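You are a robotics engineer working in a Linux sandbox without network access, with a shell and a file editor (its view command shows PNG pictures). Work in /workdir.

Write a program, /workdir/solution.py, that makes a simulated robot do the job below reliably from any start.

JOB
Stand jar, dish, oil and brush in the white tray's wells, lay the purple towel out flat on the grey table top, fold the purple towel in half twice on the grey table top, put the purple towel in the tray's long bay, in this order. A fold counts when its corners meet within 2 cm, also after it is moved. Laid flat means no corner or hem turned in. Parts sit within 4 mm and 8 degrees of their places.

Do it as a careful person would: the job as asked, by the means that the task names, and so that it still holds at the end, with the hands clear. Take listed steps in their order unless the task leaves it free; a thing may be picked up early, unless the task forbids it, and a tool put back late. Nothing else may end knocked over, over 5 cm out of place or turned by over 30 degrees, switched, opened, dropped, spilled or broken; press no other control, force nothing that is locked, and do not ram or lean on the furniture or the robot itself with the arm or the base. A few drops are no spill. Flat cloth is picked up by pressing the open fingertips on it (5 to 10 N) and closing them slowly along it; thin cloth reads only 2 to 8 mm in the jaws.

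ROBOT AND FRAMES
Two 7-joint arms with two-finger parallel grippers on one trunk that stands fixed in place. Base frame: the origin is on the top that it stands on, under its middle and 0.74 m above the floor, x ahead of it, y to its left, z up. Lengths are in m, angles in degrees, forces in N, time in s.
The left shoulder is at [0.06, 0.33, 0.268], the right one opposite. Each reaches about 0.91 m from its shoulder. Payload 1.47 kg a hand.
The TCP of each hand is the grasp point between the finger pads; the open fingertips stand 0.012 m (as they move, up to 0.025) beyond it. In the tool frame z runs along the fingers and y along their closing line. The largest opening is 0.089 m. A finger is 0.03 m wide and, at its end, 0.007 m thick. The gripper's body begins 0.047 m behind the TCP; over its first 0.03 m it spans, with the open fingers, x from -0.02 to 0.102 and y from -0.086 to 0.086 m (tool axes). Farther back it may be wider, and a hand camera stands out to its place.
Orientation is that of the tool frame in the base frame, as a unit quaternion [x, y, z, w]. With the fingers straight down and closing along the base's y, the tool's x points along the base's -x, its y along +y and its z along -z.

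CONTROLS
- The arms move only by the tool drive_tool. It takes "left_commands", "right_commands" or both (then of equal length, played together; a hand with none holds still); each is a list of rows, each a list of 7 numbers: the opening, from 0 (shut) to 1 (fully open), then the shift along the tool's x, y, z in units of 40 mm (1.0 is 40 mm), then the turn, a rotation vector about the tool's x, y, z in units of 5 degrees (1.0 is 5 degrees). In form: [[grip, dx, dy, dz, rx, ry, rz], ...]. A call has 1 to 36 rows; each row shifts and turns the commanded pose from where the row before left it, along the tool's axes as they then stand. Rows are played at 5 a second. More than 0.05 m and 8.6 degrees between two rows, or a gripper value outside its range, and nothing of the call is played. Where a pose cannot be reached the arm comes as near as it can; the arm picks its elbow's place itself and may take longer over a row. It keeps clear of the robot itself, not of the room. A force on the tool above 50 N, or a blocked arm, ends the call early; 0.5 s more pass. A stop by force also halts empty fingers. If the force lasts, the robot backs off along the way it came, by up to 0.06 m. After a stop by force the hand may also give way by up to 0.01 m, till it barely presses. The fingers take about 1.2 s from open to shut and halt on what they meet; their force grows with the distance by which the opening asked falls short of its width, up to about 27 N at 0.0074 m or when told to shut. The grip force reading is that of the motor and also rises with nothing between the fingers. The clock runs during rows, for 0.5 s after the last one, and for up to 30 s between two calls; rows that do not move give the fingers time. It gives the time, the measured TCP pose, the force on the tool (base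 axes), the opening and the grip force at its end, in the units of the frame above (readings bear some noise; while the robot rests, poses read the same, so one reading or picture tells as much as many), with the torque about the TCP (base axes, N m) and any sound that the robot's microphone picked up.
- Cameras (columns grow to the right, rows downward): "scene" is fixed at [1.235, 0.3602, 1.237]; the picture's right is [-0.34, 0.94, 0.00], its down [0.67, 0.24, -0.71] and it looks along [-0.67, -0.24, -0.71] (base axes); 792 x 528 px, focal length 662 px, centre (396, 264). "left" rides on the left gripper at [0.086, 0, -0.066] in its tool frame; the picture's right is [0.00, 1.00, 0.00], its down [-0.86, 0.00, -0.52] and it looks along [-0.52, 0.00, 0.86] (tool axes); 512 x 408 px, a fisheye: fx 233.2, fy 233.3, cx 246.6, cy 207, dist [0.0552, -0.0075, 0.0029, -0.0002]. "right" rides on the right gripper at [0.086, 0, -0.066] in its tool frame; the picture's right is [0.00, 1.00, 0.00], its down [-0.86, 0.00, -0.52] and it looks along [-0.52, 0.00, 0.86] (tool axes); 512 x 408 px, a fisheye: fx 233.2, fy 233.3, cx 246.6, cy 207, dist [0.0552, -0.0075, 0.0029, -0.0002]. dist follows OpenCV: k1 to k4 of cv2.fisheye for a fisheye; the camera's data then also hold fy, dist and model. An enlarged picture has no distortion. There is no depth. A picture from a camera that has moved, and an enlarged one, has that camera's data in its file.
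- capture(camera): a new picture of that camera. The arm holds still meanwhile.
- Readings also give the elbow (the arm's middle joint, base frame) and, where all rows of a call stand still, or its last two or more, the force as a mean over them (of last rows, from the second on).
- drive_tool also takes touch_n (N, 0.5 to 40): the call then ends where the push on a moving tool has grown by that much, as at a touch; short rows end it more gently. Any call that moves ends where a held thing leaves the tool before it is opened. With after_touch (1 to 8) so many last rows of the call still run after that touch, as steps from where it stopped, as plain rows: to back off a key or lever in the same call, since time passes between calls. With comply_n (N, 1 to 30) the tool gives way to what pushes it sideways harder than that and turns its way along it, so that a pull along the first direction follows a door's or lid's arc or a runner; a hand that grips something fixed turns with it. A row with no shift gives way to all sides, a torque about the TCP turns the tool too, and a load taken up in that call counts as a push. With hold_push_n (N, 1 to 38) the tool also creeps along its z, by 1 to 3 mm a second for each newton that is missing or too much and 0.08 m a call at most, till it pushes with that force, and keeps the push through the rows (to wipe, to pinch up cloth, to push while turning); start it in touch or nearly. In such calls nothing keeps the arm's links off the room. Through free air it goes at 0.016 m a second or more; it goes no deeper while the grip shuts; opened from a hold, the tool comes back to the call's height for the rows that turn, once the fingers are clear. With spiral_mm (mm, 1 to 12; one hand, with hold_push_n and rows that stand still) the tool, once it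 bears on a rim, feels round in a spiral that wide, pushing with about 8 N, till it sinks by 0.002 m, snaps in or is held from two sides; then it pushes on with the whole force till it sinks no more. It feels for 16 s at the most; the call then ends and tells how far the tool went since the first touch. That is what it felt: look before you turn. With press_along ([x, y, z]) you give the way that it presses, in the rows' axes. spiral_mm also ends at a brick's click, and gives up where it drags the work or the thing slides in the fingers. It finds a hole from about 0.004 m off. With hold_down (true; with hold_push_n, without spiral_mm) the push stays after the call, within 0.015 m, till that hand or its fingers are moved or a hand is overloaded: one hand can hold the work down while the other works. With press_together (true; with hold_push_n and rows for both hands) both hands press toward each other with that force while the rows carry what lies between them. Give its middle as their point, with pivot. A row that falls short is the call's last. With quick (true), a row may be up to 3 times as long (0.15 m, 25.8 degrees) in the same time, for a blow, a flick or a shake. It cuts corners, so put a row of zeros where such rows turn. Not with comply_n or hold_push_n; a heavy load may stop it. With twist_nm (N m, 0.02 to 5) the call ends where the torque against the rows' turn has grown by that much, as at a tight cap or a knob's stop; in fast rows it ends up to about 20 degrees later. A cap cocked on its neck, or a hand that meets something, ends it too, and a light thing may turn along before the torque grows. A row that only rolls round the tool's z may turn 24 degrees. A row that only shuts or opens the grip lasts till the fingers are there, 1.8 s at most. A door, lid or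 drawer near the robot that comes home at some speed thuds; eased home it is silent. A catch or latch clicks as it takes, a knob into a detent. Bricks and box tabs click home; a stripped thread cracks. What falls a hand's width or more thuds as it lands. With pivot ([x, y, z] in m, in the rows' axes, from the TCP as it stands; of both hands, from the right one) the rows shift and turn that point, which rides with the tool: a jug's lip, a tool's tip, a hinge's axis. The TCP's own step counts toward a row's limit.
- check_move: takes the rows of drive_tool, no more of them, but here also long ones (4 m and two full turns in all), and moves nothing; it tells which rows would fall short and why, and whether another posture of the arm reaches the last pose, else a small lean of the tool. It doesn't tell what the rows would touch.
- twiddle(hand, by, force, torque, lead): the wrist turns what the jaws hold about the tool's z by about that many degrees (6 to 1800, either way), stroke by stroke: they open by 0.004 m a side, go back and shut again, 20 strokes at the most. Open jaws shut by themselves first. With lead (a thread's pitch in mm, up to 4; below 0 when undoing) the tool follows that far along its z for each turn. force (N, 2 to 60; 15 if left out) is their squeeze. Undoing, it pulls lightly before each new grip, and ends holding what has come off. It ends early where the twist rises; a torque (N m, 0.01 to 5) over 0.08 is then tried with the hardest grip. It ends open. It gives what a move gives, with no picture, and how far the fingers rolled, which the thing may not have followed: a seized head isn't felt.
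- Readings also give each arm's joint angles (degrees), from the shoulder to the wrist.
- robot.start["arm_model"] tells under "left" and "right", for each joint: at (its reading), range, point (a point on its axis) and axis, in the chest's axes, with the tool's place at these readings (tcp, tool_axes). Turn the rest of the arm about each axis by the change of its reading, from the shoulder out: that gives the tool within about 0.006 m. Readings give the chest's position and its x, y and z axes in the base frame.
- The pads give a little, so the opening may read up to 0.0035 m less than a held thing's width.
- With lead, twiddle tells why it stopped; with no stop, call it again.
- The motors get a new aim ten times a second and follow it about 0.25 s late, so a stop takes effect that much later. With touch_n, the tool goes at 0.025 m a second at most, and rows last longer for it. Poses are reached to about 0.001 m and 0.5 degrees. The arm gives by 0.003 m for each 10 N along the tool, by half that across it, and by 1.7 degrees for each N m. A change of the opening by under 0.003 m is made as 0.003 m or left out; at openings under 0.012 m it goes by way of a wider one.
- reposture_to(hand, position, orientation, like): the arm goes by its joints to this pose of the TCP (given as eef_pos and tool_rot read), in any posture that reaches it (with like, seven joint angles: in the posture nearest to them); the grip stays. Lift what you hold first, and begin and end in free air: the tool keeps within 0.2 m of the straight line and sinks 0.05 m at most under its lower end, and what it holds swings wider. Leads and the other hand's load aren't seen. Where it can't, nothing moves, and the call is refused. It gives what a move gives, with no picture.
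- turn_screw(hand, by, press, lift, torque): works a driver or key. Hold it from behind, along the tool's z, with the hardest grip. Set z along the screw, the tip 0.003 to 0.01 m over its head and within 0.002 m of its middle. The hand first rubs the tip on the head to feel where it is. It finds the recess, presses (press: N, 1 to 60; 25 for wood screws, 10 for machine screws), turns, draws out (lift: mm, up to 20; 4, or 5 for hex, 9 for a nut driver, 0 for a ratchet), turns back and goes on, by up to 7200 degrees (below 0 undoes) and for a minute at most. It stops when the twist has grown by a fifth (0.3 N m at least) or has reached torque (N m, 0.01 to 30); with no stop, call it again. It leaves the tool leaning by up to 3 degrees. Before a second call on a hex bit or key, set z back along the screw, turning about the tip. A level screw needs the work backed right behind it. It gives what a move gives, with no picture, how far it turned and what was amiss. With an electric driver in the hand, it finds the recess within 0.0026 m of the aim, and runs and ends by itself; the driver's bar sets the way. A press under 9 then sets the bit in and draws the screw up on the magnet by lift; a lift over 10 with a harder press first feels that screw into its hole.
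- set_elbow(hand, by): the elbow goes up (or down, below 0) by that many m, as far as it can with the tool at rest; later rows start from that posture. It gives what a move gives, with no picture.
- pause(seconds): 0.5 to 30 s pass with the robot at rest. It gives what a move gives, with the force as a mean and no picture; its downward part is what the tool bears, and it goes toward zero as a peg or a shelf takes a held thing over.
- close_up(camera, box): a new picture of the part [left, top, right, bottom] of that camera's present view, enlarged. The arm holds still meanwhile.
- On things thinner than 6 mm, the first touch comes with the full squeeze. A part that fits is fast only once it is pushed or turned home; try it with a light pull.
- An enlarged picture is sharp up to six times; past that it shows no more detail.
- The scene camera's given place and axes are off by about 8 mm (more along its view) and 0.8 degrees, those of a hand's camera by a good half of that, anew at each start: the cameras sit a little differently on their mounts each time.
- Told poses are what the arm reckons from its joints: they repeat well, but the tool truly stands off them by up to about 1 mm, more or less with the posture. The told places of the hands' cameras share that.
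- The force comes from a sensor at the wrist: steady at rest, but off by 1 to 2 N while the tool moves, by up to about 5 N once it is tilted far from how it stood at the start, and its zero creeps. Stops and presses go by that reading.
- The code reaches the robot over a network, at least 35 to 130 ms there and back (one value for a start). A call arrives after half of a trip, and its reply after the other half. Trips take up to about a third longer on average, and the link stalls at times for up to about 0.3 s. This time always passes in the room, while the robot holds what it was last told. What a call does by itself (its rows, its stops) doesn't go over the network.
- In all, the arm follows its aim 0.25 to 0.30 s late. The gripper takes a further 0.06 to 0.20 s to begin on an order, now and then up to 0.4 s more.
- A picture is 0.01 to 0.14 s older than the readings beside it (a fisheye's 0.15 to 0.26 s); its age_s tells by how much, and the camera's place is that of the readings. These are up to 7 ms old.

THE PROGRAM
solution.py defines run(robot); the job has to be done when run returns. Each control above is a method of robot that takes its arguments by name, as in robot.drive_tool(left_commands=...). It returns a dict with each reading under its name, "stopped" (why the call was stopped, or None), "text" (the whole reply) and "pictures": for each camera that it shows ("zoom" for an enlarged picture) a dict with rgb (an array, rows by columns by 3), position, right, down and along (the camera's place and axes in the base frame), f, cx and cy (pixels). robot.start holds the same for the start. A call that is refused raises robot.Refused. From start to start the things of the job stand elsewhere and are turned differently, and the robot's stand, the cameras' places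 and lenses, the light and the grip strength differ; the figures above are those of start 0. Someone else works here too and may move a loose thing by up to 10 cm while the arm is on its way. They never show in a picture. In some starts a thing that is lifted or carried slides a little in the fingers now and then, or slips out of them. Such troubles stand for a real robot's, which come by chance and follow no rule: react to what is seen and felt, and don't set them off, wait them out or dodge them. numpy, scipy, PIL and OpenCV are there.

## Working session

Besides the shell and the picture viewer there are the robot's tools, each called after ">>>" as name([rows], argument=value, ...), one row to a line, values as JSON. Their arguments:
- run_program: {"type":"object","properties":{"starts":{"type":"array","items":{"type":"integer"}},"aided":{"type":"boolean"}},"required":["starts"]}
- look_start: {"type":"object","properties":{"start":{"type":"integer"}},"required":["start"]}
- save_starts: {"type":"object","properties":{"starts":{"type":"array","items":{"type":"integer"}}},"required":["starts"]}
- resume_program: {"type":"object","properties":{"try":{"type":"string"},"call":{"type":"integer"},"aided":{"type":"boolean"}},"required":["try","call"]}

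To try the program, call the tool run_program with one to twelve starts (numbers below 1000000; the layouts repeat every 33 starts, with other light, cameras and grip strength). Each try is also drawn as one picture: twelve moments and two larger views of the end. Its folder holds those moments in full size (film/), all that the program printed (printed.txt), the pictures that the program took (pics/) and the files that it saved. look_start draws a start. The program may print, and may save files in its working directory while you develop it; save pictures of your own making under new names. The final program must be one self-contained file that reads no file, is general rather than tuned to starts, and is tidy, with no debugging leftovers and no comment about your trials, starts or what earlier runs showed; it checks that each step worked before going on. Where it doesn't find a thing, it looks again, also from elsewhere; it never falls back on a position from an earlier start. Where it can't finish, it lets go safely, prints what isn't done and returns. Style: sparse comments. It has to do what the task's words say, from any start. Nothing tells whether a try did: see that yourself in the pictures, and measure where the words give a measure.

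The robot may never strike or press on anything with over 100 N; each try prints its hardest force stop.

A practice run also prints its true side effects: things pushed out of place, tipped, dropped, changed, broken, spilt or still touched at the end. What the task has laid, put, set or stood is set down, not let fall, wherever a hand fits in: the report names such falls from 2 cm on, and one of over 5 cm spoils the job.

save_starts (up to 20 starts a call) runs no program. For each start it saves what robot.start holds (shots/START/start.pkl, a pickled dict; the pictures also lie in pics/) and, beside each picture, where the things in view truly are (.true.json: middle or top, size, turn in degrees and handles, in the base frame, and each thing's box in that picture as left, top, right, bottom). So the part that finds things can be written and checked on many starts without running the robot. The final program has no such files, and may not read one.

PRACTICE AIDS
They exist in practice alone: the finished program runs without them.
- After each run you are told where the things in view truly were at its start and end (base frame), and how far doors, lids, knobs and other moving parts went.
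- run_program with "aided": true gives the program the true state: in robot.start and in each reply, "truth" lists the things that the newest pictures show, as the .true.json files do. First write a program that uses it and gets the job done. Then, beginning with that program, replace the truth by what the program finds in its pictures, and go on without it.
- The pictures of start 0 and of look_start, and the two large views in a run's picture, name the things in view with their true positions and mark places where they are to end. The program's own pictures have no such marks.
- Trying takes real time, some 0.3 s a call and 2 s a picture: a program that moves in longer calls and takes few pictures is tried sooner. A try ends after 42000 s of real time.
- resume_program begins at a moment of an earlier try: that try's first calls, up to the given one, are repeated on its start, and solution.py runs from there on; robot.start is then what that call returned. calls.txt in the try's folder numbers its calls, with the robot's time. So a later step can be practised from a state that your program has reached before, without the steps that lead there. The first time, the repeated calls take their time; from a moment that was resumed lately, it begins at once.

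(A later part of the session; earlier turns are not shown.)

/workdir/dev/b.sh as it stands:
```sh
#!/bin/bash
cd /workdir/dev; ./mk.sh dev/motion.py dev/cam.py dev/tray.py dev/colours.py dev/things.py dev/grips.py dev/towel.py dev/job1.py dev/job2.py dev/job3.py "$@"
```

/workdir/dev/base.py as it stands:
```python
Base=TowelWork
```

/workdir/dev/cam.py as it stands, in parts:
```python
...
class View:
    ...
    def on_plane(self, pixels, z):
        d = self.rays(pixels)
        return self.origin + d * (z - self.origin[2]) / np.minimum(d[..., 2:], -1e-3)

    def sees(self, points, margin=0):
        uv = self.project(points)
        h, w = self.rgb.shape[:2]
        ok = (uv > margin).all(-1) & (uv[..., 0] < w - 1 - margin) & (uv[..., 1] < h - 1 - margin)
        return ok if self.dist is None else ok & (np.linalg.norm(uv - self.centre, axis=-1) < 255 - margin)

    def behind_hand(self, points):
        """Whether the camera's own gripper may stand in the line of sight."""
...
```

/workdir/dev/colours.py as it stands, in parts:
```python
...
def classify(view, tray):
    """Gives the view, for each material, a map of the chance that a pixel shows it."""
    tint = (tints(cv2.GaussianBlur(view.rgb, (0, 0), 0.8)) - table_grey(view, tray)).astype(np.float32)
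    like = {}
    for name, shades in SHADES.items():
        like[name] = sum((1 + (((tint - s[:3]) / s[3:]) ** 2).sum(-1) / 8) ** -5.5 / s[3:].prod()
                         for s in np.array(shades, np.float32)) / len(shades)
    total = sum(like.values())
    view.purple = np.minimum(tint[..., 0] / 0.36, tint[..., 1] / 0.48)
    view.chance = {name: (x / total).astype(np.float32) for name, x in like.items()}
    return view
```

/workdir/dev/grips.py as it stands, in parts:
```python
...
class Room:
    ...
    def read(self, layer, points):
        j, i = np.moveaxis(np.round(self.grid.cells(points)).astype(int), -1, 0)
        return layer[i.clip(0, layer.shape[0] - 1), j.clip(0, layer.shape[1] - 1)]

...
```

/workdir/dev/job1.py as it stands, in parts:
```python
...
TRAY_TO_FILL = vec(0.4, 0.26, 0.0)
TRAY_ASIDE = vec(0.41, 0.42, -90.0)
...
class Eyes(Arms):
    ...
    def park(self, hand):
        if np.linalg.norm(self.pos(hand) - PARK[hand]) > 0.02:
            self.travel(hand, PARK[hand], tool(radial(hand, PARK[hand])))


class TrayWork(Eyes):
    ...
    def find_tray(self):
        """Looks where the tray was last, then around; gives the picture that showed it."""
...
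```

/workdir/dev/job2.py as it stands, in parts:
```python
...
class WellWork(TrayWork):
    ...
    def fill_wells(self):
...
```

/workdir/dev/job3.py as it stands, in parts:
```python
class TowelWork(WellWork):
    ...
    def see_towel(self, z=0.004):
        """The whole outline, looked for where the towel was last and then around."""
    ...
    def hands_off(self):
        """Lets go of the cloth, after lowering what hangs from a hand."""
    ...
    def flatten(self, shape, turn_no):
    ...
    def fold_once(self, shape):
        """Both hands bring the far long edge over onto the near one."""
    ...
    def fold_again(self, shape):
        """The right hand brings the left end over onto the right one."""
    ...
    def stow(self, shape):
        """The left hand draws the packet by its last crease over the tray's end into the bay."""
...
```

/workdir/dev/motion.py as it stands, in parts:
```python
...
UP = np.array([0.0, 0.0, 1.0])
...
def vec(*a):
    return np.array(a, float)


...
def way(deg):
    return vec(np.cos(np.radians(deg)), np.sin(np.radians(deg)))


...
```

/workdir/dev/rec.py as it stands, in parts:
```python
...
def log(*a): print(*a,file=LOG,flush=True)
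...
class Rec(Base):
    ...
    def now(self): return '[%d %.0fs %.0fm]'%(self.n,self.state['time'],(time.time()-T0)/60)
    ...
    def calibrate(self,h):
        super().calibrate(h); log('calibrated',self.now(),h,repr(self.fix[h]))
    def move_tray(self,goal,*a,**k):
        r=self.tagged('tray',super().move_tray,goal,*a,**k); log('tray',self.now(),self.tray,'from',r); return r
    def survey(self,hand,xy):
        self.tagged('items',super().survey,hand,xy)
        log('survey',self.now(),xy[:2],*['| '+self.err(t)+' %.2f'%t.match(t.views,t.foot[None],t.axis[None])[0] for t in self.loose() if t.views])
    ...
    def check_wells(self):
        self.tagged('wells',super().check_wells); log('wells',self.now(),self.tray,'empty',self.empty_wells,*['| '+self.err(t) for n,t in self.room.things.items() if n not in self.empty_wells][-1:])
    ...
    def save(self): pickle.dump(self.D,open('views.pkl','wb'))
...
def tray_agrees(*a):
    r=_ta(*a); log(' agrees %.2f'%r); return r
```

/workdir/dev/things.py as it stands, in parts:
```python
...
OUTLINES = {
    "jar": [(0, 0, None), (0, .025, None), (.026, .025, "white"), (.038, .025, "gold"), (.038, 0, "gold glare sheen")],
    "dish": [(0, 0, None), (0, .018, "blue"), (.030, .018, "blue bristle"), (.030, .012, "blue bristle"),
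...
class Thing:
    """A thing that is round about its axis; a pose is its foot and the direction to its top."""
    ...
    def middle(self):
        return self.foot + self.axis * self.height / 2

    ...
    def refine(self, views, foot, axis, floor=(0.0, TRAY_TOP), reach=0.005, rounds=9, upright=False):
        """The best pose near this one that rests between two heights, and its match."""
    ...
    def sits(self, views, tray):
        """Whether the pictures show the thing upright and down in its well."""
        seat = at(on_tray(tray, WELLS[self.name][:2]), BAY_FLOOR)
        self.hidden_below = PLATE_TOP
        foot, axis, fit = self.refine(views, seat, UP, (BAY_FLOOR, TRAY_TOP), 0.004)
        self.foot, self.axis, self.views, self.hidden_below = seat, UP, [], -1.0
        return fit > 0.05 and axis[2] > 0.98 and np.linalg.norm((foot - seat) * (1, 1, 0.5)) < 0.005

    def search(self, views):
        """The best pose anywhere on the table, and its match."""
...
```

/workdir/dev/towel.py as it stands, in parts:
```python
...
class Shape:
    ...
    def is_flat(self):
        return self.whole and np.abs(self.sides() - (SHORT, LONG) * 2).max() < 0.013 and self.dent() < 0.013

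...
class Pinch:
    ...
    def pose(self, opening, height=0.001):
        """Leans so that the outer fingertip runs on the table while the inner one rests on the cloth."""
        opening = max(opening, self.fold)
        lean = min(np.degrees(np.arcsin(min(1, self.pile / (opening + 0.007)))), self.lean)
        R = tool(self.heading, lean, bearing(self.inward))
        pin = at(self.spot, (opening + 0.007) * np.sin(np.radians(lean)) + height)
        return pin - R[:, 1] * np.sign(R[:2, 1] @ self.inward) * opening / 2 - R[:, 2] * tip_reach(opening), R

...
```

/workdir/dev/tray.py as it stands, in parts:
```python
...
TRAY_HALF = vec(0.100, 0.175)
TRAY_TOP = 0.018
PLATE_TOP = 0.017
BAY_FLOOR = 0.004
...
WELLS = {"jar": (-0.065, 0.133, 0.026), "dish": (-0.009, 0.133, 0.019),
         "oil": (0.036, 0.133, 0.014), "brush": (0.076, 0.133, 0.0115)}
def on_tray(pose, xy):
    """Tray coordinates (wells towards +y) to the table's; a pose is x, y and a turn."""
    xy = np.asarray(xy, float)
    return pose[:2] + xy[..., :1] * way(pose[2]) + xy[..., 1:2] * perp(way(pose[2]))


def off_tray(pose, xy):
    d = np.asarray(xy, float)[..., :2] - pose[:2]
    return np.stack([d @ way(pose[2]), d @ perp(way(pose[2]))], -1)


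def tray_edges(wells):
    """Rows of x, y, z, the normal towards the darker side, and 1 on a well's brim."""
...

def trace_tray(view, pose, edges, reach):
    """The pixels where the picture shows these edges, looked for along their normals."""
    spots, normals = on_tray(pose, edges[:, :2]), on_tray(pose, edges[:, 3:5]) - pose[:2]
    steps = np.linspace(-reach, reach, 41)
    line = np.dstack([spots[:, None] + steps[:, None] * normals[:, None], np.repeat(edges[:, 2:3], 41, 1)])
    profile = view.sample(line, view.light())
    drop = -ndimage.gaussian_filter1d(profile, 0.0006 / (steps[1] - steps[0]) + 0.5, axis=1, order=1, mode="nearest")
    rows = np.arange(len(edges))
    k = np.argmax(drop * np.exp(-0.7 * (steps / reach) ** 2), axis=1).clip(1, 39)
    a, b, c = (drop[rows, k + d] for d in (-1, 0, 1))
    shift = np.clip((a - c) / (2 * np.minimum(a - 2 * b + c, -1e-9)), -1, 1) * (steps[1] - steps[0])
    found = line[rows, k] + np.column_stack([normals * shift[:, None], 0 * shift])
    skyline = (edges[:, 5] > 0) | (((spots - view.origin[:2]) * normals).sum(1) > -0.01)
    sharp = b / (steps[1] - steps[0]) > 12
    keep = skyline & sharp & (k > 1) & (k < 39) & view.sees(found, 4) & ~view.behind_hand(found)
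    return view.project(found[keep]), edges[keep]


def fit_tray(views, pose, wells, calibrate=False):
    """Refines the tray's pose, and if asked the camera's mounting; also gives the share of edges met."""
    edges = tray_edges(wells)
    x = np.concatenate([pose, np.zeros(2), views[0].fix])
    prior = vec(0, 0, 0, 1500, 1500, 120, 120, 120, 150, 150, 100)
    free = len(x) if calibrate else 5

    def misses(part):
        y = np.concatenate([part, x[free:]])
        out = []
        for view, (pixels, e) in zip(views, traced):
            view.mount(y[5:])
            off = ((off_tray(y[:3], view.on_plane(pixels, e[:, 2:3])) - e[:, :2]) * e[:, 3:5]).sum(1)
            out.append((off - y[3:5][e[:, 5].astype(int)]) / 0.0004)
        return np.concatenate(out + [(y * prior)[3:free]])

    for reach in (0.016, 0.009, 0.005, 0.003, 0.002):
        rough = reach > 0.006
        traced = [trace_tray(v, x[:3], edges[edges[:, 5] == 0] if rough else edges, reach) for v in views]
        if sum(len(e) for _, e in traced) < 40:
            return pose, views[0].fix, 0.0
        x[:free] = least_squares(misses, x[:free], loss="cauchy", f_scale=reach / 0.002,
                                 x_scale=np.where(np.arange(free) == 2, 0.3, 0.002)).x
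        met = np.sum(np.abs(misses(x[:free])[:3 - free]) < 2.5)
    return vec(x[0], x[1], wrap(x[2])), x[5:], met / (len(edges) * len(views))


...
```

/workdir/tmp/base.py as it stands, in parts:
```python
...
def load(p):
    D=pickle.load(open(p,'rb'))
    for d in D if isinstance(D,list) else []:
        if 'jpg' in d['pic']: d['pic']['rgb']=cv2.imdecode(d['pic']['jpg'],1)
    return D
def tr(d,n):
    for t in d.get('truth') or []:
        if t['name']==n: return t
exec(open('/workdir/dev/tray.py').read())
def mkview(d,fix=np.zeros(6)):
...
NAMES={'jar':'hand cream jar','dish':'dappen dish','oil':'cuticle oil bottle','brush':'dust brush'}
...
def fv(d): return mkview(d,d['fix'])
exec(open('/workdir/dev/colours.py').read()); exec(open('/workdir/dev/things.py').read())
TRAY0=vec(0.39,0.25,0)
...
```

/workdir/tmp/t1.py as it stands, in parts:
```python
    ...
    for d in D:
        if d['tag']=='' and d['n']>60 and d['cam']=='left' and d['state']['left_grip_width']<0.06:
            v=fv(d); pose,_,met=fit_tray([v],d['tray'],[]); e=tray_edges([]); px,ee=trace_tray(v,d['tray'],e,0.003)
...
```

```bash
cd /workdir && python3 - <<'E'
s=open('dev/colours.py').read()
s=s.replace('''    return view
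''','''    spots = view.on_plane(np.dstack(np.indices(total.shape)[::-1]), TRAY_TOP)
    over_tray = (np.abs(off_tray(tray, spots)) < TRAY_HALF).all(-1)
    view.chance["china"] = np.where(over_tray, 0.5 * view.chance["white"], view.chance["white"])
    return view
''')
open('dev/colours.py','w').write(s)
s=open('dev/things.py').read()
s=s.replace('(.026, .025, "white")','(.026, .025, "china")')
s=s.replace("(BAY_FLOOR, TRAY_TOP), 0.004)","(BAY_FLOOR, TRAY_TOP), 0.004, upright=True)").replace("foot, axis, fit = self.refine(views, seat","foot, _, fit = self.refine(views, seat").replace(" and axis[2] > 0.98 and"," and")
open('dev/things.py','w').write(s)
E
cat > tmp/t3.py <<'E'
exec(open('/workdir/tmp/base.py').read())
for s in (0,3,7,11):
    D=load('/workdir/runs/041_start%d/views.pkl'%s)
    Wv=[d for d in D if d['tag']=='wells']; k=0
    for a,b in list(zip(Wv[::2],Wv[1::2]))[-9:]:
        V=[fv(a),fv(b)]; tray,_,met=fit_tray(V,b['tray'],['brush']); V=[classify(v,tray) for v in V]; out=[]
        for n in WELLS:
            T=tr(b,NAMES[n]) or tr(a,NAMES[n]); th=Thing(n); ok=th.sits(V,tray); f0=th.foot
            e=None if not T else np.round((np.array(T['centre'])-th.middle)*1000)
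            if ok or (T and np.abs(e).max()<30):
                th.hidden_below=PLATE_TOP; foot,axis,fit=th.refine(V,f0,UP,(BAY_FLOOR,TRAY_TOP),0.004,upright=True)
                out.append('%s %s est %s fit %.2f true %s t%s'%(n,ok,np.round((foot-f0)*1000,1),fit,e,T and T['tilt']))
        if out: print(s,b['n'],*out,sep=' | ')
    I=[d for d in D if d['tag']=='items']
    for i in range(0,len(I)-2,3):
        T=tr(I[i+1],NAMES['jar'])
        if T and T['centre'][1]>0.1 and k<4:
            k+=1; th=Thing('jar'); foot,axis,fit=th.search([classify(fv(d),d['tray']) for d in I[i:i+3]]); print('   search',np.round((foot+axis*0.019-T['centre'])*1000),'tilt %.0f/%s fit %.2f'%(np.degrees(np.arccos(axis[2])),T['tilt'],fit))
E
python3 tmp/t3.py; grep -A400 "'dish', 'oil', 'brush'\] | jar" runs/041_start3/log.txt | cut -c1-150 | grep -v "^survey" | head -40
```

```text
0 | 423 | jar True est [1.7 0.2 0. ] fit 0.69 true [2. 0. 0.] t0
0 | 483 | jar True est [1.  0.1 0. ] fit 0.70 true [0. 1. 0.] t0
0 | 542 | jar True est [1.7 0.5 0. ] fit 0.70 true [1. 1. 0.] t0
0 | 601 | jar True est [-0.1  0.5  0. ] fit 0.69 true [-0.  1.  0.] t0
   search [ 2. -0. -4.] tilt 0/0 fit 0.63
   search [ 2. -1. -4.] tilt 0/0 fit 0.63
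   search [ 2. -1. -4.] tilt 0/0 fit 0.62
   search [ 2. -1. -4.] tilt 0/0 fit 0.62
3 | 382 | jar True est [0.8 0.1 0. ] fit 0.70 true [ 2. -0.  0.] t0
3 | 406 | jar True est [0.7 0.2 0. ] fit 0.71 true [2. 0. 0.] t0
3 | 434 | jar True est [0.5 0.2 0. ] fit 0.72 true [2. 0. 0.] t0 | dish True est [-0.3  1.1  0.4] fit 0.23 true [1. 1. 0.] t0
3 | 507 | dish True est [-0.2  1.4  0.2] fit 0.23 true [0. 1. 0.] t0
3 | 541 | dish True est [-0.2  1.5  0.6] fit 0.22 true [0. 1. 0.] t0
3 | 569 | jar True est [-1.   0.1  0. ] fit 0.72 true [0. 0. 0.] t0 | dish True est [-0.2  1.5  0.2] fit 0.22 true [0. 1. 0.] t0
3 | 593 | jar True est [-0.9  0.2  0. ] fit 0.72 true [ 0. -0.  0.] t0 | dish True est [-0.2  1.4  0.3] fit 0.22 true [0. 1. 0.] t0
3 | 637 | jar True est [-1.   0.2  0. ] fit 0.72 true [ 0. -0.  0.] t0 | dish True est [-0.2  1.5  0.3] fit 0.22 true [0. 1. 0.] t0
   search [ 0.  0. -3.] tilt 0/0 fit 0.63
   search [-3. -3. -4.] tilt 16/18 fit 0.68
   search [-0.  0. -3.] tilt 0/0 fit 0.63
   search [ 0.  1. -4.] tilt 0/0 fit 0.63
7 | 401 | jar True est [1.9 0.6 0. ] fit 0.67 true [1. 0. 0.] t0
7 | 490 | jar True est [1.1 1.3 0. ] fit 0.67 true [1. 1. 0.] t0
7 | 549 | jar True est [1.8 1.  0. ] fit 0.68 true [1. 1. 0.] t0
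7 | 608 | jar True est [0.5 0.5 0. ] fit 0.66 true [ 0. -0.  0.] t0
   search [ 1. -1. -4.] tilt 0/0 fit 0.61
   search [ 1. -0. -4.] tilt 0/0 fit 0.61
   search [ 2. -0. -4.] tilt 0/0 fit 0.61
   search [ 1. -1. -4.] tilt 0/0 fit 0.61
11 | 339 | jar True est [-0.4  1.9  0. ] fit 0.66 true [-1.  1.  0.] t0
11 | 421 | jar True est [-0.2  1.6  0. ] fit 0.66 true [-1.  1.  0.] t0
11 | 481 | jar True est [-0.8  1.6  0. ] fit 0.66 true [-1.  1.  0.] t0
11 | 622 | jar True est [0.1 1.9 0. ] fit 0.66 true [-1.  1.  0.] t0
   search [ 0.  1. -4.] tilt 0/0 fit 0.63
   search [ 1.  1. -4.] tilt 0/0 fit 0.63
   search [ 2.  2. -4.] tilt 0/0 fit 0.63
   search [ 1. -0. -4.] tilt 0/0 fit 0.64
wells [382 654s 13m] [0.3977 0.2585 0.2414] empty ['dish', 'oil', 'brush'] | jar e[-2, 0, 0] tilt 0/0
 hover True dish e[-1, 0, 0] tilt 0/0 0.79
 shut [391 672s 13m] right dish True w 35.5 sc 32 hd 75 lean 0 pitch 0 dz -0.1
 carried True [440, -60, 29] hd 75 miss [0, -1, 85] j [ -4.  11.  40. 127. -10.  45. -33.]
wells [406 700s 14m] [0.3978 0.2582 0.2576] empty ['jar', 'dish', 'oil', 'brush']
 hover True dish e[-1, -1, 0] tilt 0/0 0.71
 agrees 0.76
wells [434 752s 15m] [0.3979 0.2584 0.2668] empty ['jar', 'oil', 'brush'] | dish e[-1, -1, 0] tilt 0/0
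 hover True jar e[2, 3, 2] tilt 15/0 0.96
 shut [451 774s 16m] left jar True w 49.6 sc 30 hd 24 lean 0 pitch -13 dz -0.4
!! [452 776s 16m] drive_tool stopped in row 3 (left hand): the held thing left the tool; the commanded pose is now the measured one []
 carried False [443, -19, 37] hd 17 miss [-108, 413, 66] j [-13. -26.  -0. 164.  -0.  41.  11.]
 hover True jar e[3, 4, 2] tilt 15/0 0.95
 shut [471 801s 16m] left jar True w 49.6 sc 30 hd 23 lean 0 pitch -14 dz -0.3
!! [473 806s 16m] drive_tool stopped in row 17 (left hand): the held thing left the tool; the commanded pose is now the measured one []
 carried False [444, -19, 37] hd 17 miss [21, 135, 62] j [  8.  14.  18. 122.   3.  52.  42.]
 hover True jar e[5, -2, 2] tilt 16/0 1.05
 shut [492 833s 17m] left jar True w 49.3 sc 32 hd -25 lean 0 pitch -16 dz -0.2
 carried True [443, -61, 33] hd -26 miss [0, 0, 34] j [37. 38.  8. 89. -0. 69. 19.]
wells [507 855s 17m] [0.3977 0.2585 0.3369] empty ['jar', 'oil', 'brush'] | dish e[0, -1, 0] tilt 0/0
 hover True jar e[0, -1, 0] tilt 0/0 0.76
!! [520 881s 18m] drive_tool stopped in row 1 (left hand): the held thing left the tool; the commanded pose is now the measured one []
 carried False [332, 391, 45] hd 0 miss [102, -443, 55] j [ 29.  22.  18. 112.  -9.  48.  52.]
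wells [541 914s 18m] [0.3975 0.2585 0.3107] empty ['jar', 'oil', 'brush'] | dish e[0, -1, 0] tilt 0/0
 hover True jar e[0, -1, 0] tilt 0/0 0.72
 agrees 0.88
wells [569 965s 19m] [0.3976 0.2584 0.3377] empty ['oil', 'brush'] | dish e[0, -1, 0] tilt 0/0
 hover True oil e[-2, 0, 3] tilt 0/0 0.34
 shut [578 984s 19m] right oil True w 25.6 sc 32 hd -26 lean -8 pitch -8 dz -0.0
 carried True [442, -61, 38] hd -25 miss [0, 0, 83] j [  4.  12.  29. 122.   1.  52.  58.]
wells [593 1010s 20m] [0.3976 0.2586 0.3293] empty ['oil', 'brush'] | dish e[0, 0, 0] tilt 0/0
 hover True oil e[0, 0, 0] tilt 0/0 0.33
 agrees 0.40
!! put back
wells [637 1089s 21m] [0.3976 0.2586 0.3508] empty ['oil', 'brush'] | dish e[0, 0, 0] tilt 0/0
 hover True oil e[-2, 0, 2] tilt 0/0 0.30
Traceback (most recent call last):
  File "solution.py", line 1598, in run
    A.fill_wells(); log('WELLS DONE',A.now()); A.limit=A.state['time']+700
    ~~~~~~~~~~~~^^
```

```bash
cd /workdir && python3 - <<'E'
s=open('dev/tray.py').read()
s=s.replace('''def trace_tray(view, pose, edges, reach):
    """The pixels where the picture shows these edges, looked for along their normals."""
''','''def edges_in_view(view, pose, edges):
    """Those edges that the picture shows against their background, not over their own wall."""
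    spots = np.column_stack([on_tray(pose, edges[:, :2]), edges[:, 2]])
    outward = ((spots - view.origin)[:, :2] * (on_tray(pose, edges[:, 3:5]) - pose[:2])).sum(1)
    return edges[((edges[:, 5] > 0) | (outward > -0.01)) & view.sees(spots, 4) & ~view.behind_hand(spots)]


def trace_tray(view, pose, edges, reach):
    """The pixels where the picture shows these edges, looked for along their normals."""
    edges = edges_in_view(view, pose, edges)
    if len(edges) == 0:
        return np.zeros((0, 2)), edges
''')
s=s.replace('''    skyline = (edges[:, 5] > 0) | (((spots - view.origin[:2]) * normals).sum(1) > -0.01)
''','')
s=s.replace("keep = skyline & sharp & (k > 1) & (k < 39) & view.sees(found, 4) & ~view.behind_hand(found)","keep = sharp & (k > 1) & (k < 39) & view.sees(found, 4) & ~view.behind_hand(found)")
a=s.index('    edges = tray_edges(wells)\n    spots = np.column_stack')
s=s[:a]+'''    edges = edges_in_view(view, pose, tray_edges(wells))
    pixels, found = trace_tray(view, pose, edges, 0.006)
    off = ((off_tray(pose, view.on_plane(pixels, found[:, 2:3])) - found[:, :2]) * found[:, 3:5]).sum(1)
    return (np.sum(np.abs(off) < 0.002) + 3) / (len(edges) + 3)
'''
open('dev/tray.py','w').write(s)
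E
cat > tmp/t3.py <<'E'
exec(open('/workdir/tmp/base.py').read())
D=load('/workdir/runs/041_start3/views.pkl')
for d in D:
    w=d['state']['left_grip_width']
    if d['tag']=='' and d['n']>60 and d['cam']=='left' and w<0.06:
        v=fv(d); W=list(WELLS)[1+(w<0.04)+(w<0.03):]; print(w,len(edges_in_view(v,d['tray'],tray_edges(W))),'%.2f'%tray_agrees(v,d['tray'],W),np.round([tray_agrees(v,d['tray']+vec(*(way(a)*r),0),W) for a in (0,45,90,200,270) for r in (0.01,0.04)],2))
for d in D[:4]:
    v=fv(d); print(fit_tray([v],vec(0.359,0.288,-176),list(WELLS)))
E
python3 tmp/t3.py
cat > dev/e22.py <<'E'
def run(robot):
    A=Rec(robot); A.limit=1000
    try:
        A.find_tray(); A.calibrate('left'); A.calibrate('right')
        home=A.move_tray(TRAY_TO_FILL)
        try: A.fill_wells(); log('WELLS DONE',A.now())
        except Exception: log(traceback.format_exc()[-600:]); print('wells failed')
        A.limit=A.state['time']+700
        A.move_tray(TRAY_ASIDE)
        A.room.survey(A.tray)
        for k in range(4):
            s=A.see_towel()
            if s.is_flat(): break
            A.flatten(s,k); A.hands_off()
        log('FLAT',A.now(),s.is_flat())
        if s.is_flat():
            A.fold_once(s); A.hands_off(); s=A.see_towel(0.008); log('ONCE',A.now())
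            A.fold_again(s); A.hands_off(); s=A.see_towel(0.014); log('TWICE',A.now())
            A.move_tray(vec(max(s.middle[0],0.38),0.28,0))
            s=A.see_towel(0.014); A.stow(s); A.hands_off(); s=A.see_towel(0.018); log('STOWED',A.now())
            A.move_tray(home); A.see_towel(0.018); A.check_wells(); A.park('left')
    except Exception:
        log(traceback.format_exc()); print('EXC',traceback.format_exc()[-100:])
    finally: A.save()
E
dev/b.sh dev/base.py dev/rec.py dev/e22.py
```

```text
0.0493 104 0.84 [0.37 0.32 0.13 0.14 0.11 0.15 0.35 0.18 0.16 0.13]
0.0493 105 0.88 [0.39 0.32 0.13 0.15 0.1  0.15 0.29 0.18 0.13 0.08]
0.0493 104 0.87 [0.43 0.34 0.17 0.17 0.12 0.17 0.2  0.2  0.13 0.14]
0.0493 104 0.89 [0.39 0.31 0.19 0.17 0.11 0.22 0.29 0.18 0.13 0.11]
0.0496 104 0.90 [0.42 0.32 0.11 0.17 0.14 0.16 0.13 0.18 0.15 0.07]
0.0352 110 0.77 [0.2  0.16 0.09 0.22 0.35 0.4  0.23 0.21 0.41 0.35]
0.0486 104 0.77 [0.45 0.3  0.18 0.17 0.17 0.2  0.39 0.19 0.14 0.1 ]
0.0253 38 0.88 [0.47 0.31 0.16 0.11 0.12 0.21 0.41 0.2  0.27 0.26]
(array([   0.3617,    0.2943, -176.0853]), array([0., 0., 0., 0., 0., 0.]), np.float64(1.0))
(array([   0.3557,    0.2945, -176.2279]), array([0., 0., 0., 0., 0., 0.]), np.float64(0.8666666666666667))
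(array([   0.3627,    0.2937, -176.1497]), array([0., 0., 0., 0., 0., 0.]), np.float64(0.8484848484848485))
(array([   0.3604,    0.2859, -176.376 ]), array([0., 0., 0., 0., 0., 0.]), np.float64(0.4696969696969697))
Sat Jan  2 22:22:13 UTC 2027
```

>>> run_program(starts=[0,3,7,11], aided=true)

```text
start 0: the program ran to its end; ended at 863 s after 435 calls; force stops 0; side effects: none; picture: runs/042_start0/film.png
truly, at the start (base frame, m): manicure tray middle [0.312, 0.238, 0.009], turned -98.0 degrees; hand cream jar middle [0.237, -0.255, 0.024], turned 22.0 degrees; dappen dish middle [0.228, -0.388, 0.02], turned -107.0 degrees; cuticle oil bottle middle [0.316, -0.495, 0.044], turned 0.0 degrees; dust brush middle [0.199, -0.51, 0.013], turned -85.0 degrees; purple towel middle [0.48, -0.365, 0.022], its own corners [[0.4, -0.291, 0.027], [0.607, -0.33, 0.004], [0.48, -0.478, 0.003], [0.477, -0.289, 0.007]], 27% lying open; grey table top top [0.225, -0.05, 0.0], turned 90.0 degrees; tray's long bay top [0.276, 0.243, 0.004], turned -98.0 degrees
truly, at the end (base frame, m): manicure tray middle [0.413, 0.42, 0.009], turned -90.0 degrees; hand cream jar middle [0.549, 0.483, 0.023], turned -66.0 degrees; dappen dish middle [0.548, 0.427, 0.019], turned 151.0 degrees; cuticle oil bottle middle [0.547, 0.382, 0.042], turned -92.0 degrees; dust brush middle [0.547, 0.342, 0.042], turned 84.0 degrees; purple towel middle [0.496, -0.036, 0.01], its own corners [[0.594, -0.197, 0.003], [0.317, -0.206, 0.014], [0.491, -0.028, 0.003], [0.565, 0.202, 0.021]], 51% lying open; grey table top top [0.225, -0.05, 0.0], turned 90.0 degrees; tray's long bay top [0.377, 0.421, 0.004], turned -90.0 degrees; care board middle [0.279, -0.385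, 0.003], turned 93.0 degrees

start 3: the program ran to its end; ended at 834 s after 445 calls; force stops 0; side effects: none; picture: runs/042_start3/film.png
truly, at the start (base frame, m): manicure tray middle [0.359, 0.288, 0.009], turned -176.0 degrees; hand cream jar middle [0.303, -0.252, 0.024], turned 85.0 degrees; dappen dish middle [0.298, -0.496, 0.021], turned -130.0 degrees; cuticle oil bottle middle [0.29, -0.441, 0.044], turned -80.0 degrees; dust brush middle [0.214, -0.353, 0.038], turned 13.0 degrees; purple towel middle [0.45, -0.299, 0.022], its own corners [[0.372, -0.222, 0.027], [0.578, -0.267, 0.004], [0.447, -0.412, 0.003], [0.449, -0.222, 0.007]], 27% lying open; grey table top top [0.225, -0.05, 0.0], turned 90.0 degrees; tray's long bay top [0.357, 0.324, 0.004], turned -176.0 degrees
truly, at the end (base frame, m): manicure tray middle [0.41, 0.421, 0.009], turned -90.0 degrees; hand cream jar middle [0.546, 0.484, 0.023], turned -12.0 degrees; dappen dish middle [0.545, 0.428, 0.019], turned 146.0 degrees; cuticle oil bottle middle [0.544, 0.385, 0.042], turned -167.0 degrees; dust brush middle [0.544, 0.343, 0.042], turned -82.0 degrees; purple towel middle [0.448, 0.006, 0.003], its own corners [[0.592, -0.205, 0.004], [0.315, -0.208, 0.003], [0.32, 0.211, 0.004], [0.592, 0.206, 0.004]], 100% lying open; grey table top top [0.225, -0.05, 0.0], turned 90.0 degrees; tray's long bay top [0.374, 0.421, 0.004], turned -90.0 degrees; care board middle [0.278, -0.387, 0.003], turned 95.0 degrees

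start 7: the program ran to its end; ended at 787 s after 395 calls; force stops 0; side effects: none; picture: runs/042_start7/film.png
truly, at the start (base frame, m): manicure tray middle [0.397, 0.309, 0.009], turned 33.0 degrees; hand cream jar middle [0.214, -0.238, 0.024], turned 135.0 degrees; dappen dish middle [0.239, -0.335, 0.021], turned 76.0 degrees; cuticle oil bottle middle [0.34, -0.42, 0.013], turned -91.0 degrees; dust brush middle [0.216, -0.474, 0.044], turned -154.0 degrees; purple towel middle [0.471, -0.399, 0.022], its own corners [[0.374, -0.348, 0.027], [0.585, -0.331, 0.004], [0.501, -0.508, 0.003], [0.448, -0.326, 0.007]], 27% lying open; grey table top top [0.225, -0.05, 0.0], turned 90.0 degrees; tray's long bay top [0.416, 0.278, 0.004], turned 33.0 degrees; care board middle [0.242, -0.37, 0.003], turned 91.0 degrees
truly, at the end (base frame, m): manicure tray middle [0.413, 0.42, 0.009], turned -91.0 degrees; hand cream jar middle [0.549, 0.483, 0.023], turned 49.0 degrees; dappen dish middle [0.548, 0.427, 0.019], turned -7.0 degrees; cuticle oil bottle middle [0.546, 0.382, 0.042], turned 144.0 degrees; dust brush middle [0.547, 0.342, 0.042], turned 111.0 degrees; purple towel middle [0.362, 0.036, 0.007], its own corners [[0.509, 0.088, 0.003], [0.333, 0.273, 0.003], [0.483, -0.043, 0.008], [0.26, -0.189, 0.021]], 59% lying open; grey table top top [0.225, -0.05, 0.0], turned 90.0 degrees; tray's long bay top [0.377, 0.42, 0.004], turned -91.0 degrees; care board middle [0.242, -0.37, 0.003], turned 91.0 degrees

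start 11: the program ran to its end; ended at 929 s after 497 calls; force stops 0; side effects: none; picture: runs/042_start11/film.png
truly, at the start (base frame, m): manicure tray middle [0.339, 0.3, 0.009], turned -110.0 degrees; hand cream jar middle [0.287, -0.246, 0.025], turned -173.0 degrees; dappen dish middle [0.237, -0.384, 0.021], turned -84.0 degrees; cuticle oil bottle middle [0.174, -0.322, 0.013], turned 94.0 degrees; dust brush middle [0.267, -0.531, 0.012], turned 13.0 degrees; purple towel middle [0.468, -0.441, 0.022], its own corners [[0.39, -0.364, 0.027], [0.596, -0.411, 0.004], [0.463, -0.554, 0.003], [0.468, -0.365, 0.007]], 27% lying open; grey table top top [0.225, -0.05, 0.0], turned 90.0 degrees; tray's long bay top [0.305, 0.312, 0.004], turned -110.0 degrees; care board middle [0.272, -0.368, 0.003], turned 91.0 degrees
truly, at the end (base frame, m): manicure tray middle [0.41, 0.42, 0.009], turned -90.0 degrees; hand cream jar middle [0.546, 0.483, 0.023], turned 100.0 degrees; dappen dish middle [0.545, 0.428, 0.019], turned -167.0 degrees; cuticle oil bottle middle [0.544, 0.383, 0.042], turned -35.0 degrees; dust brush middle [0.544, 0.342, 0.042], turned 177.0 degrees; purple towel middle [0.483, 0.014, 0.008], its own corners [[0.578, -0.213, 0.004], [0.318, -0.142, 0.004], [0.477, 0.242, 0.006], [0.464, 0.143, 0.003]], 69% lying open; grey table top top [0.225, -0.05, 0.0], turned 90.0 degrees; tray's long bay top [0.374, 0.421, 0.004], turned -90.0 degrees; care board middle [0.272, -0.367, 0.003], turned 91.0 degrees
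```

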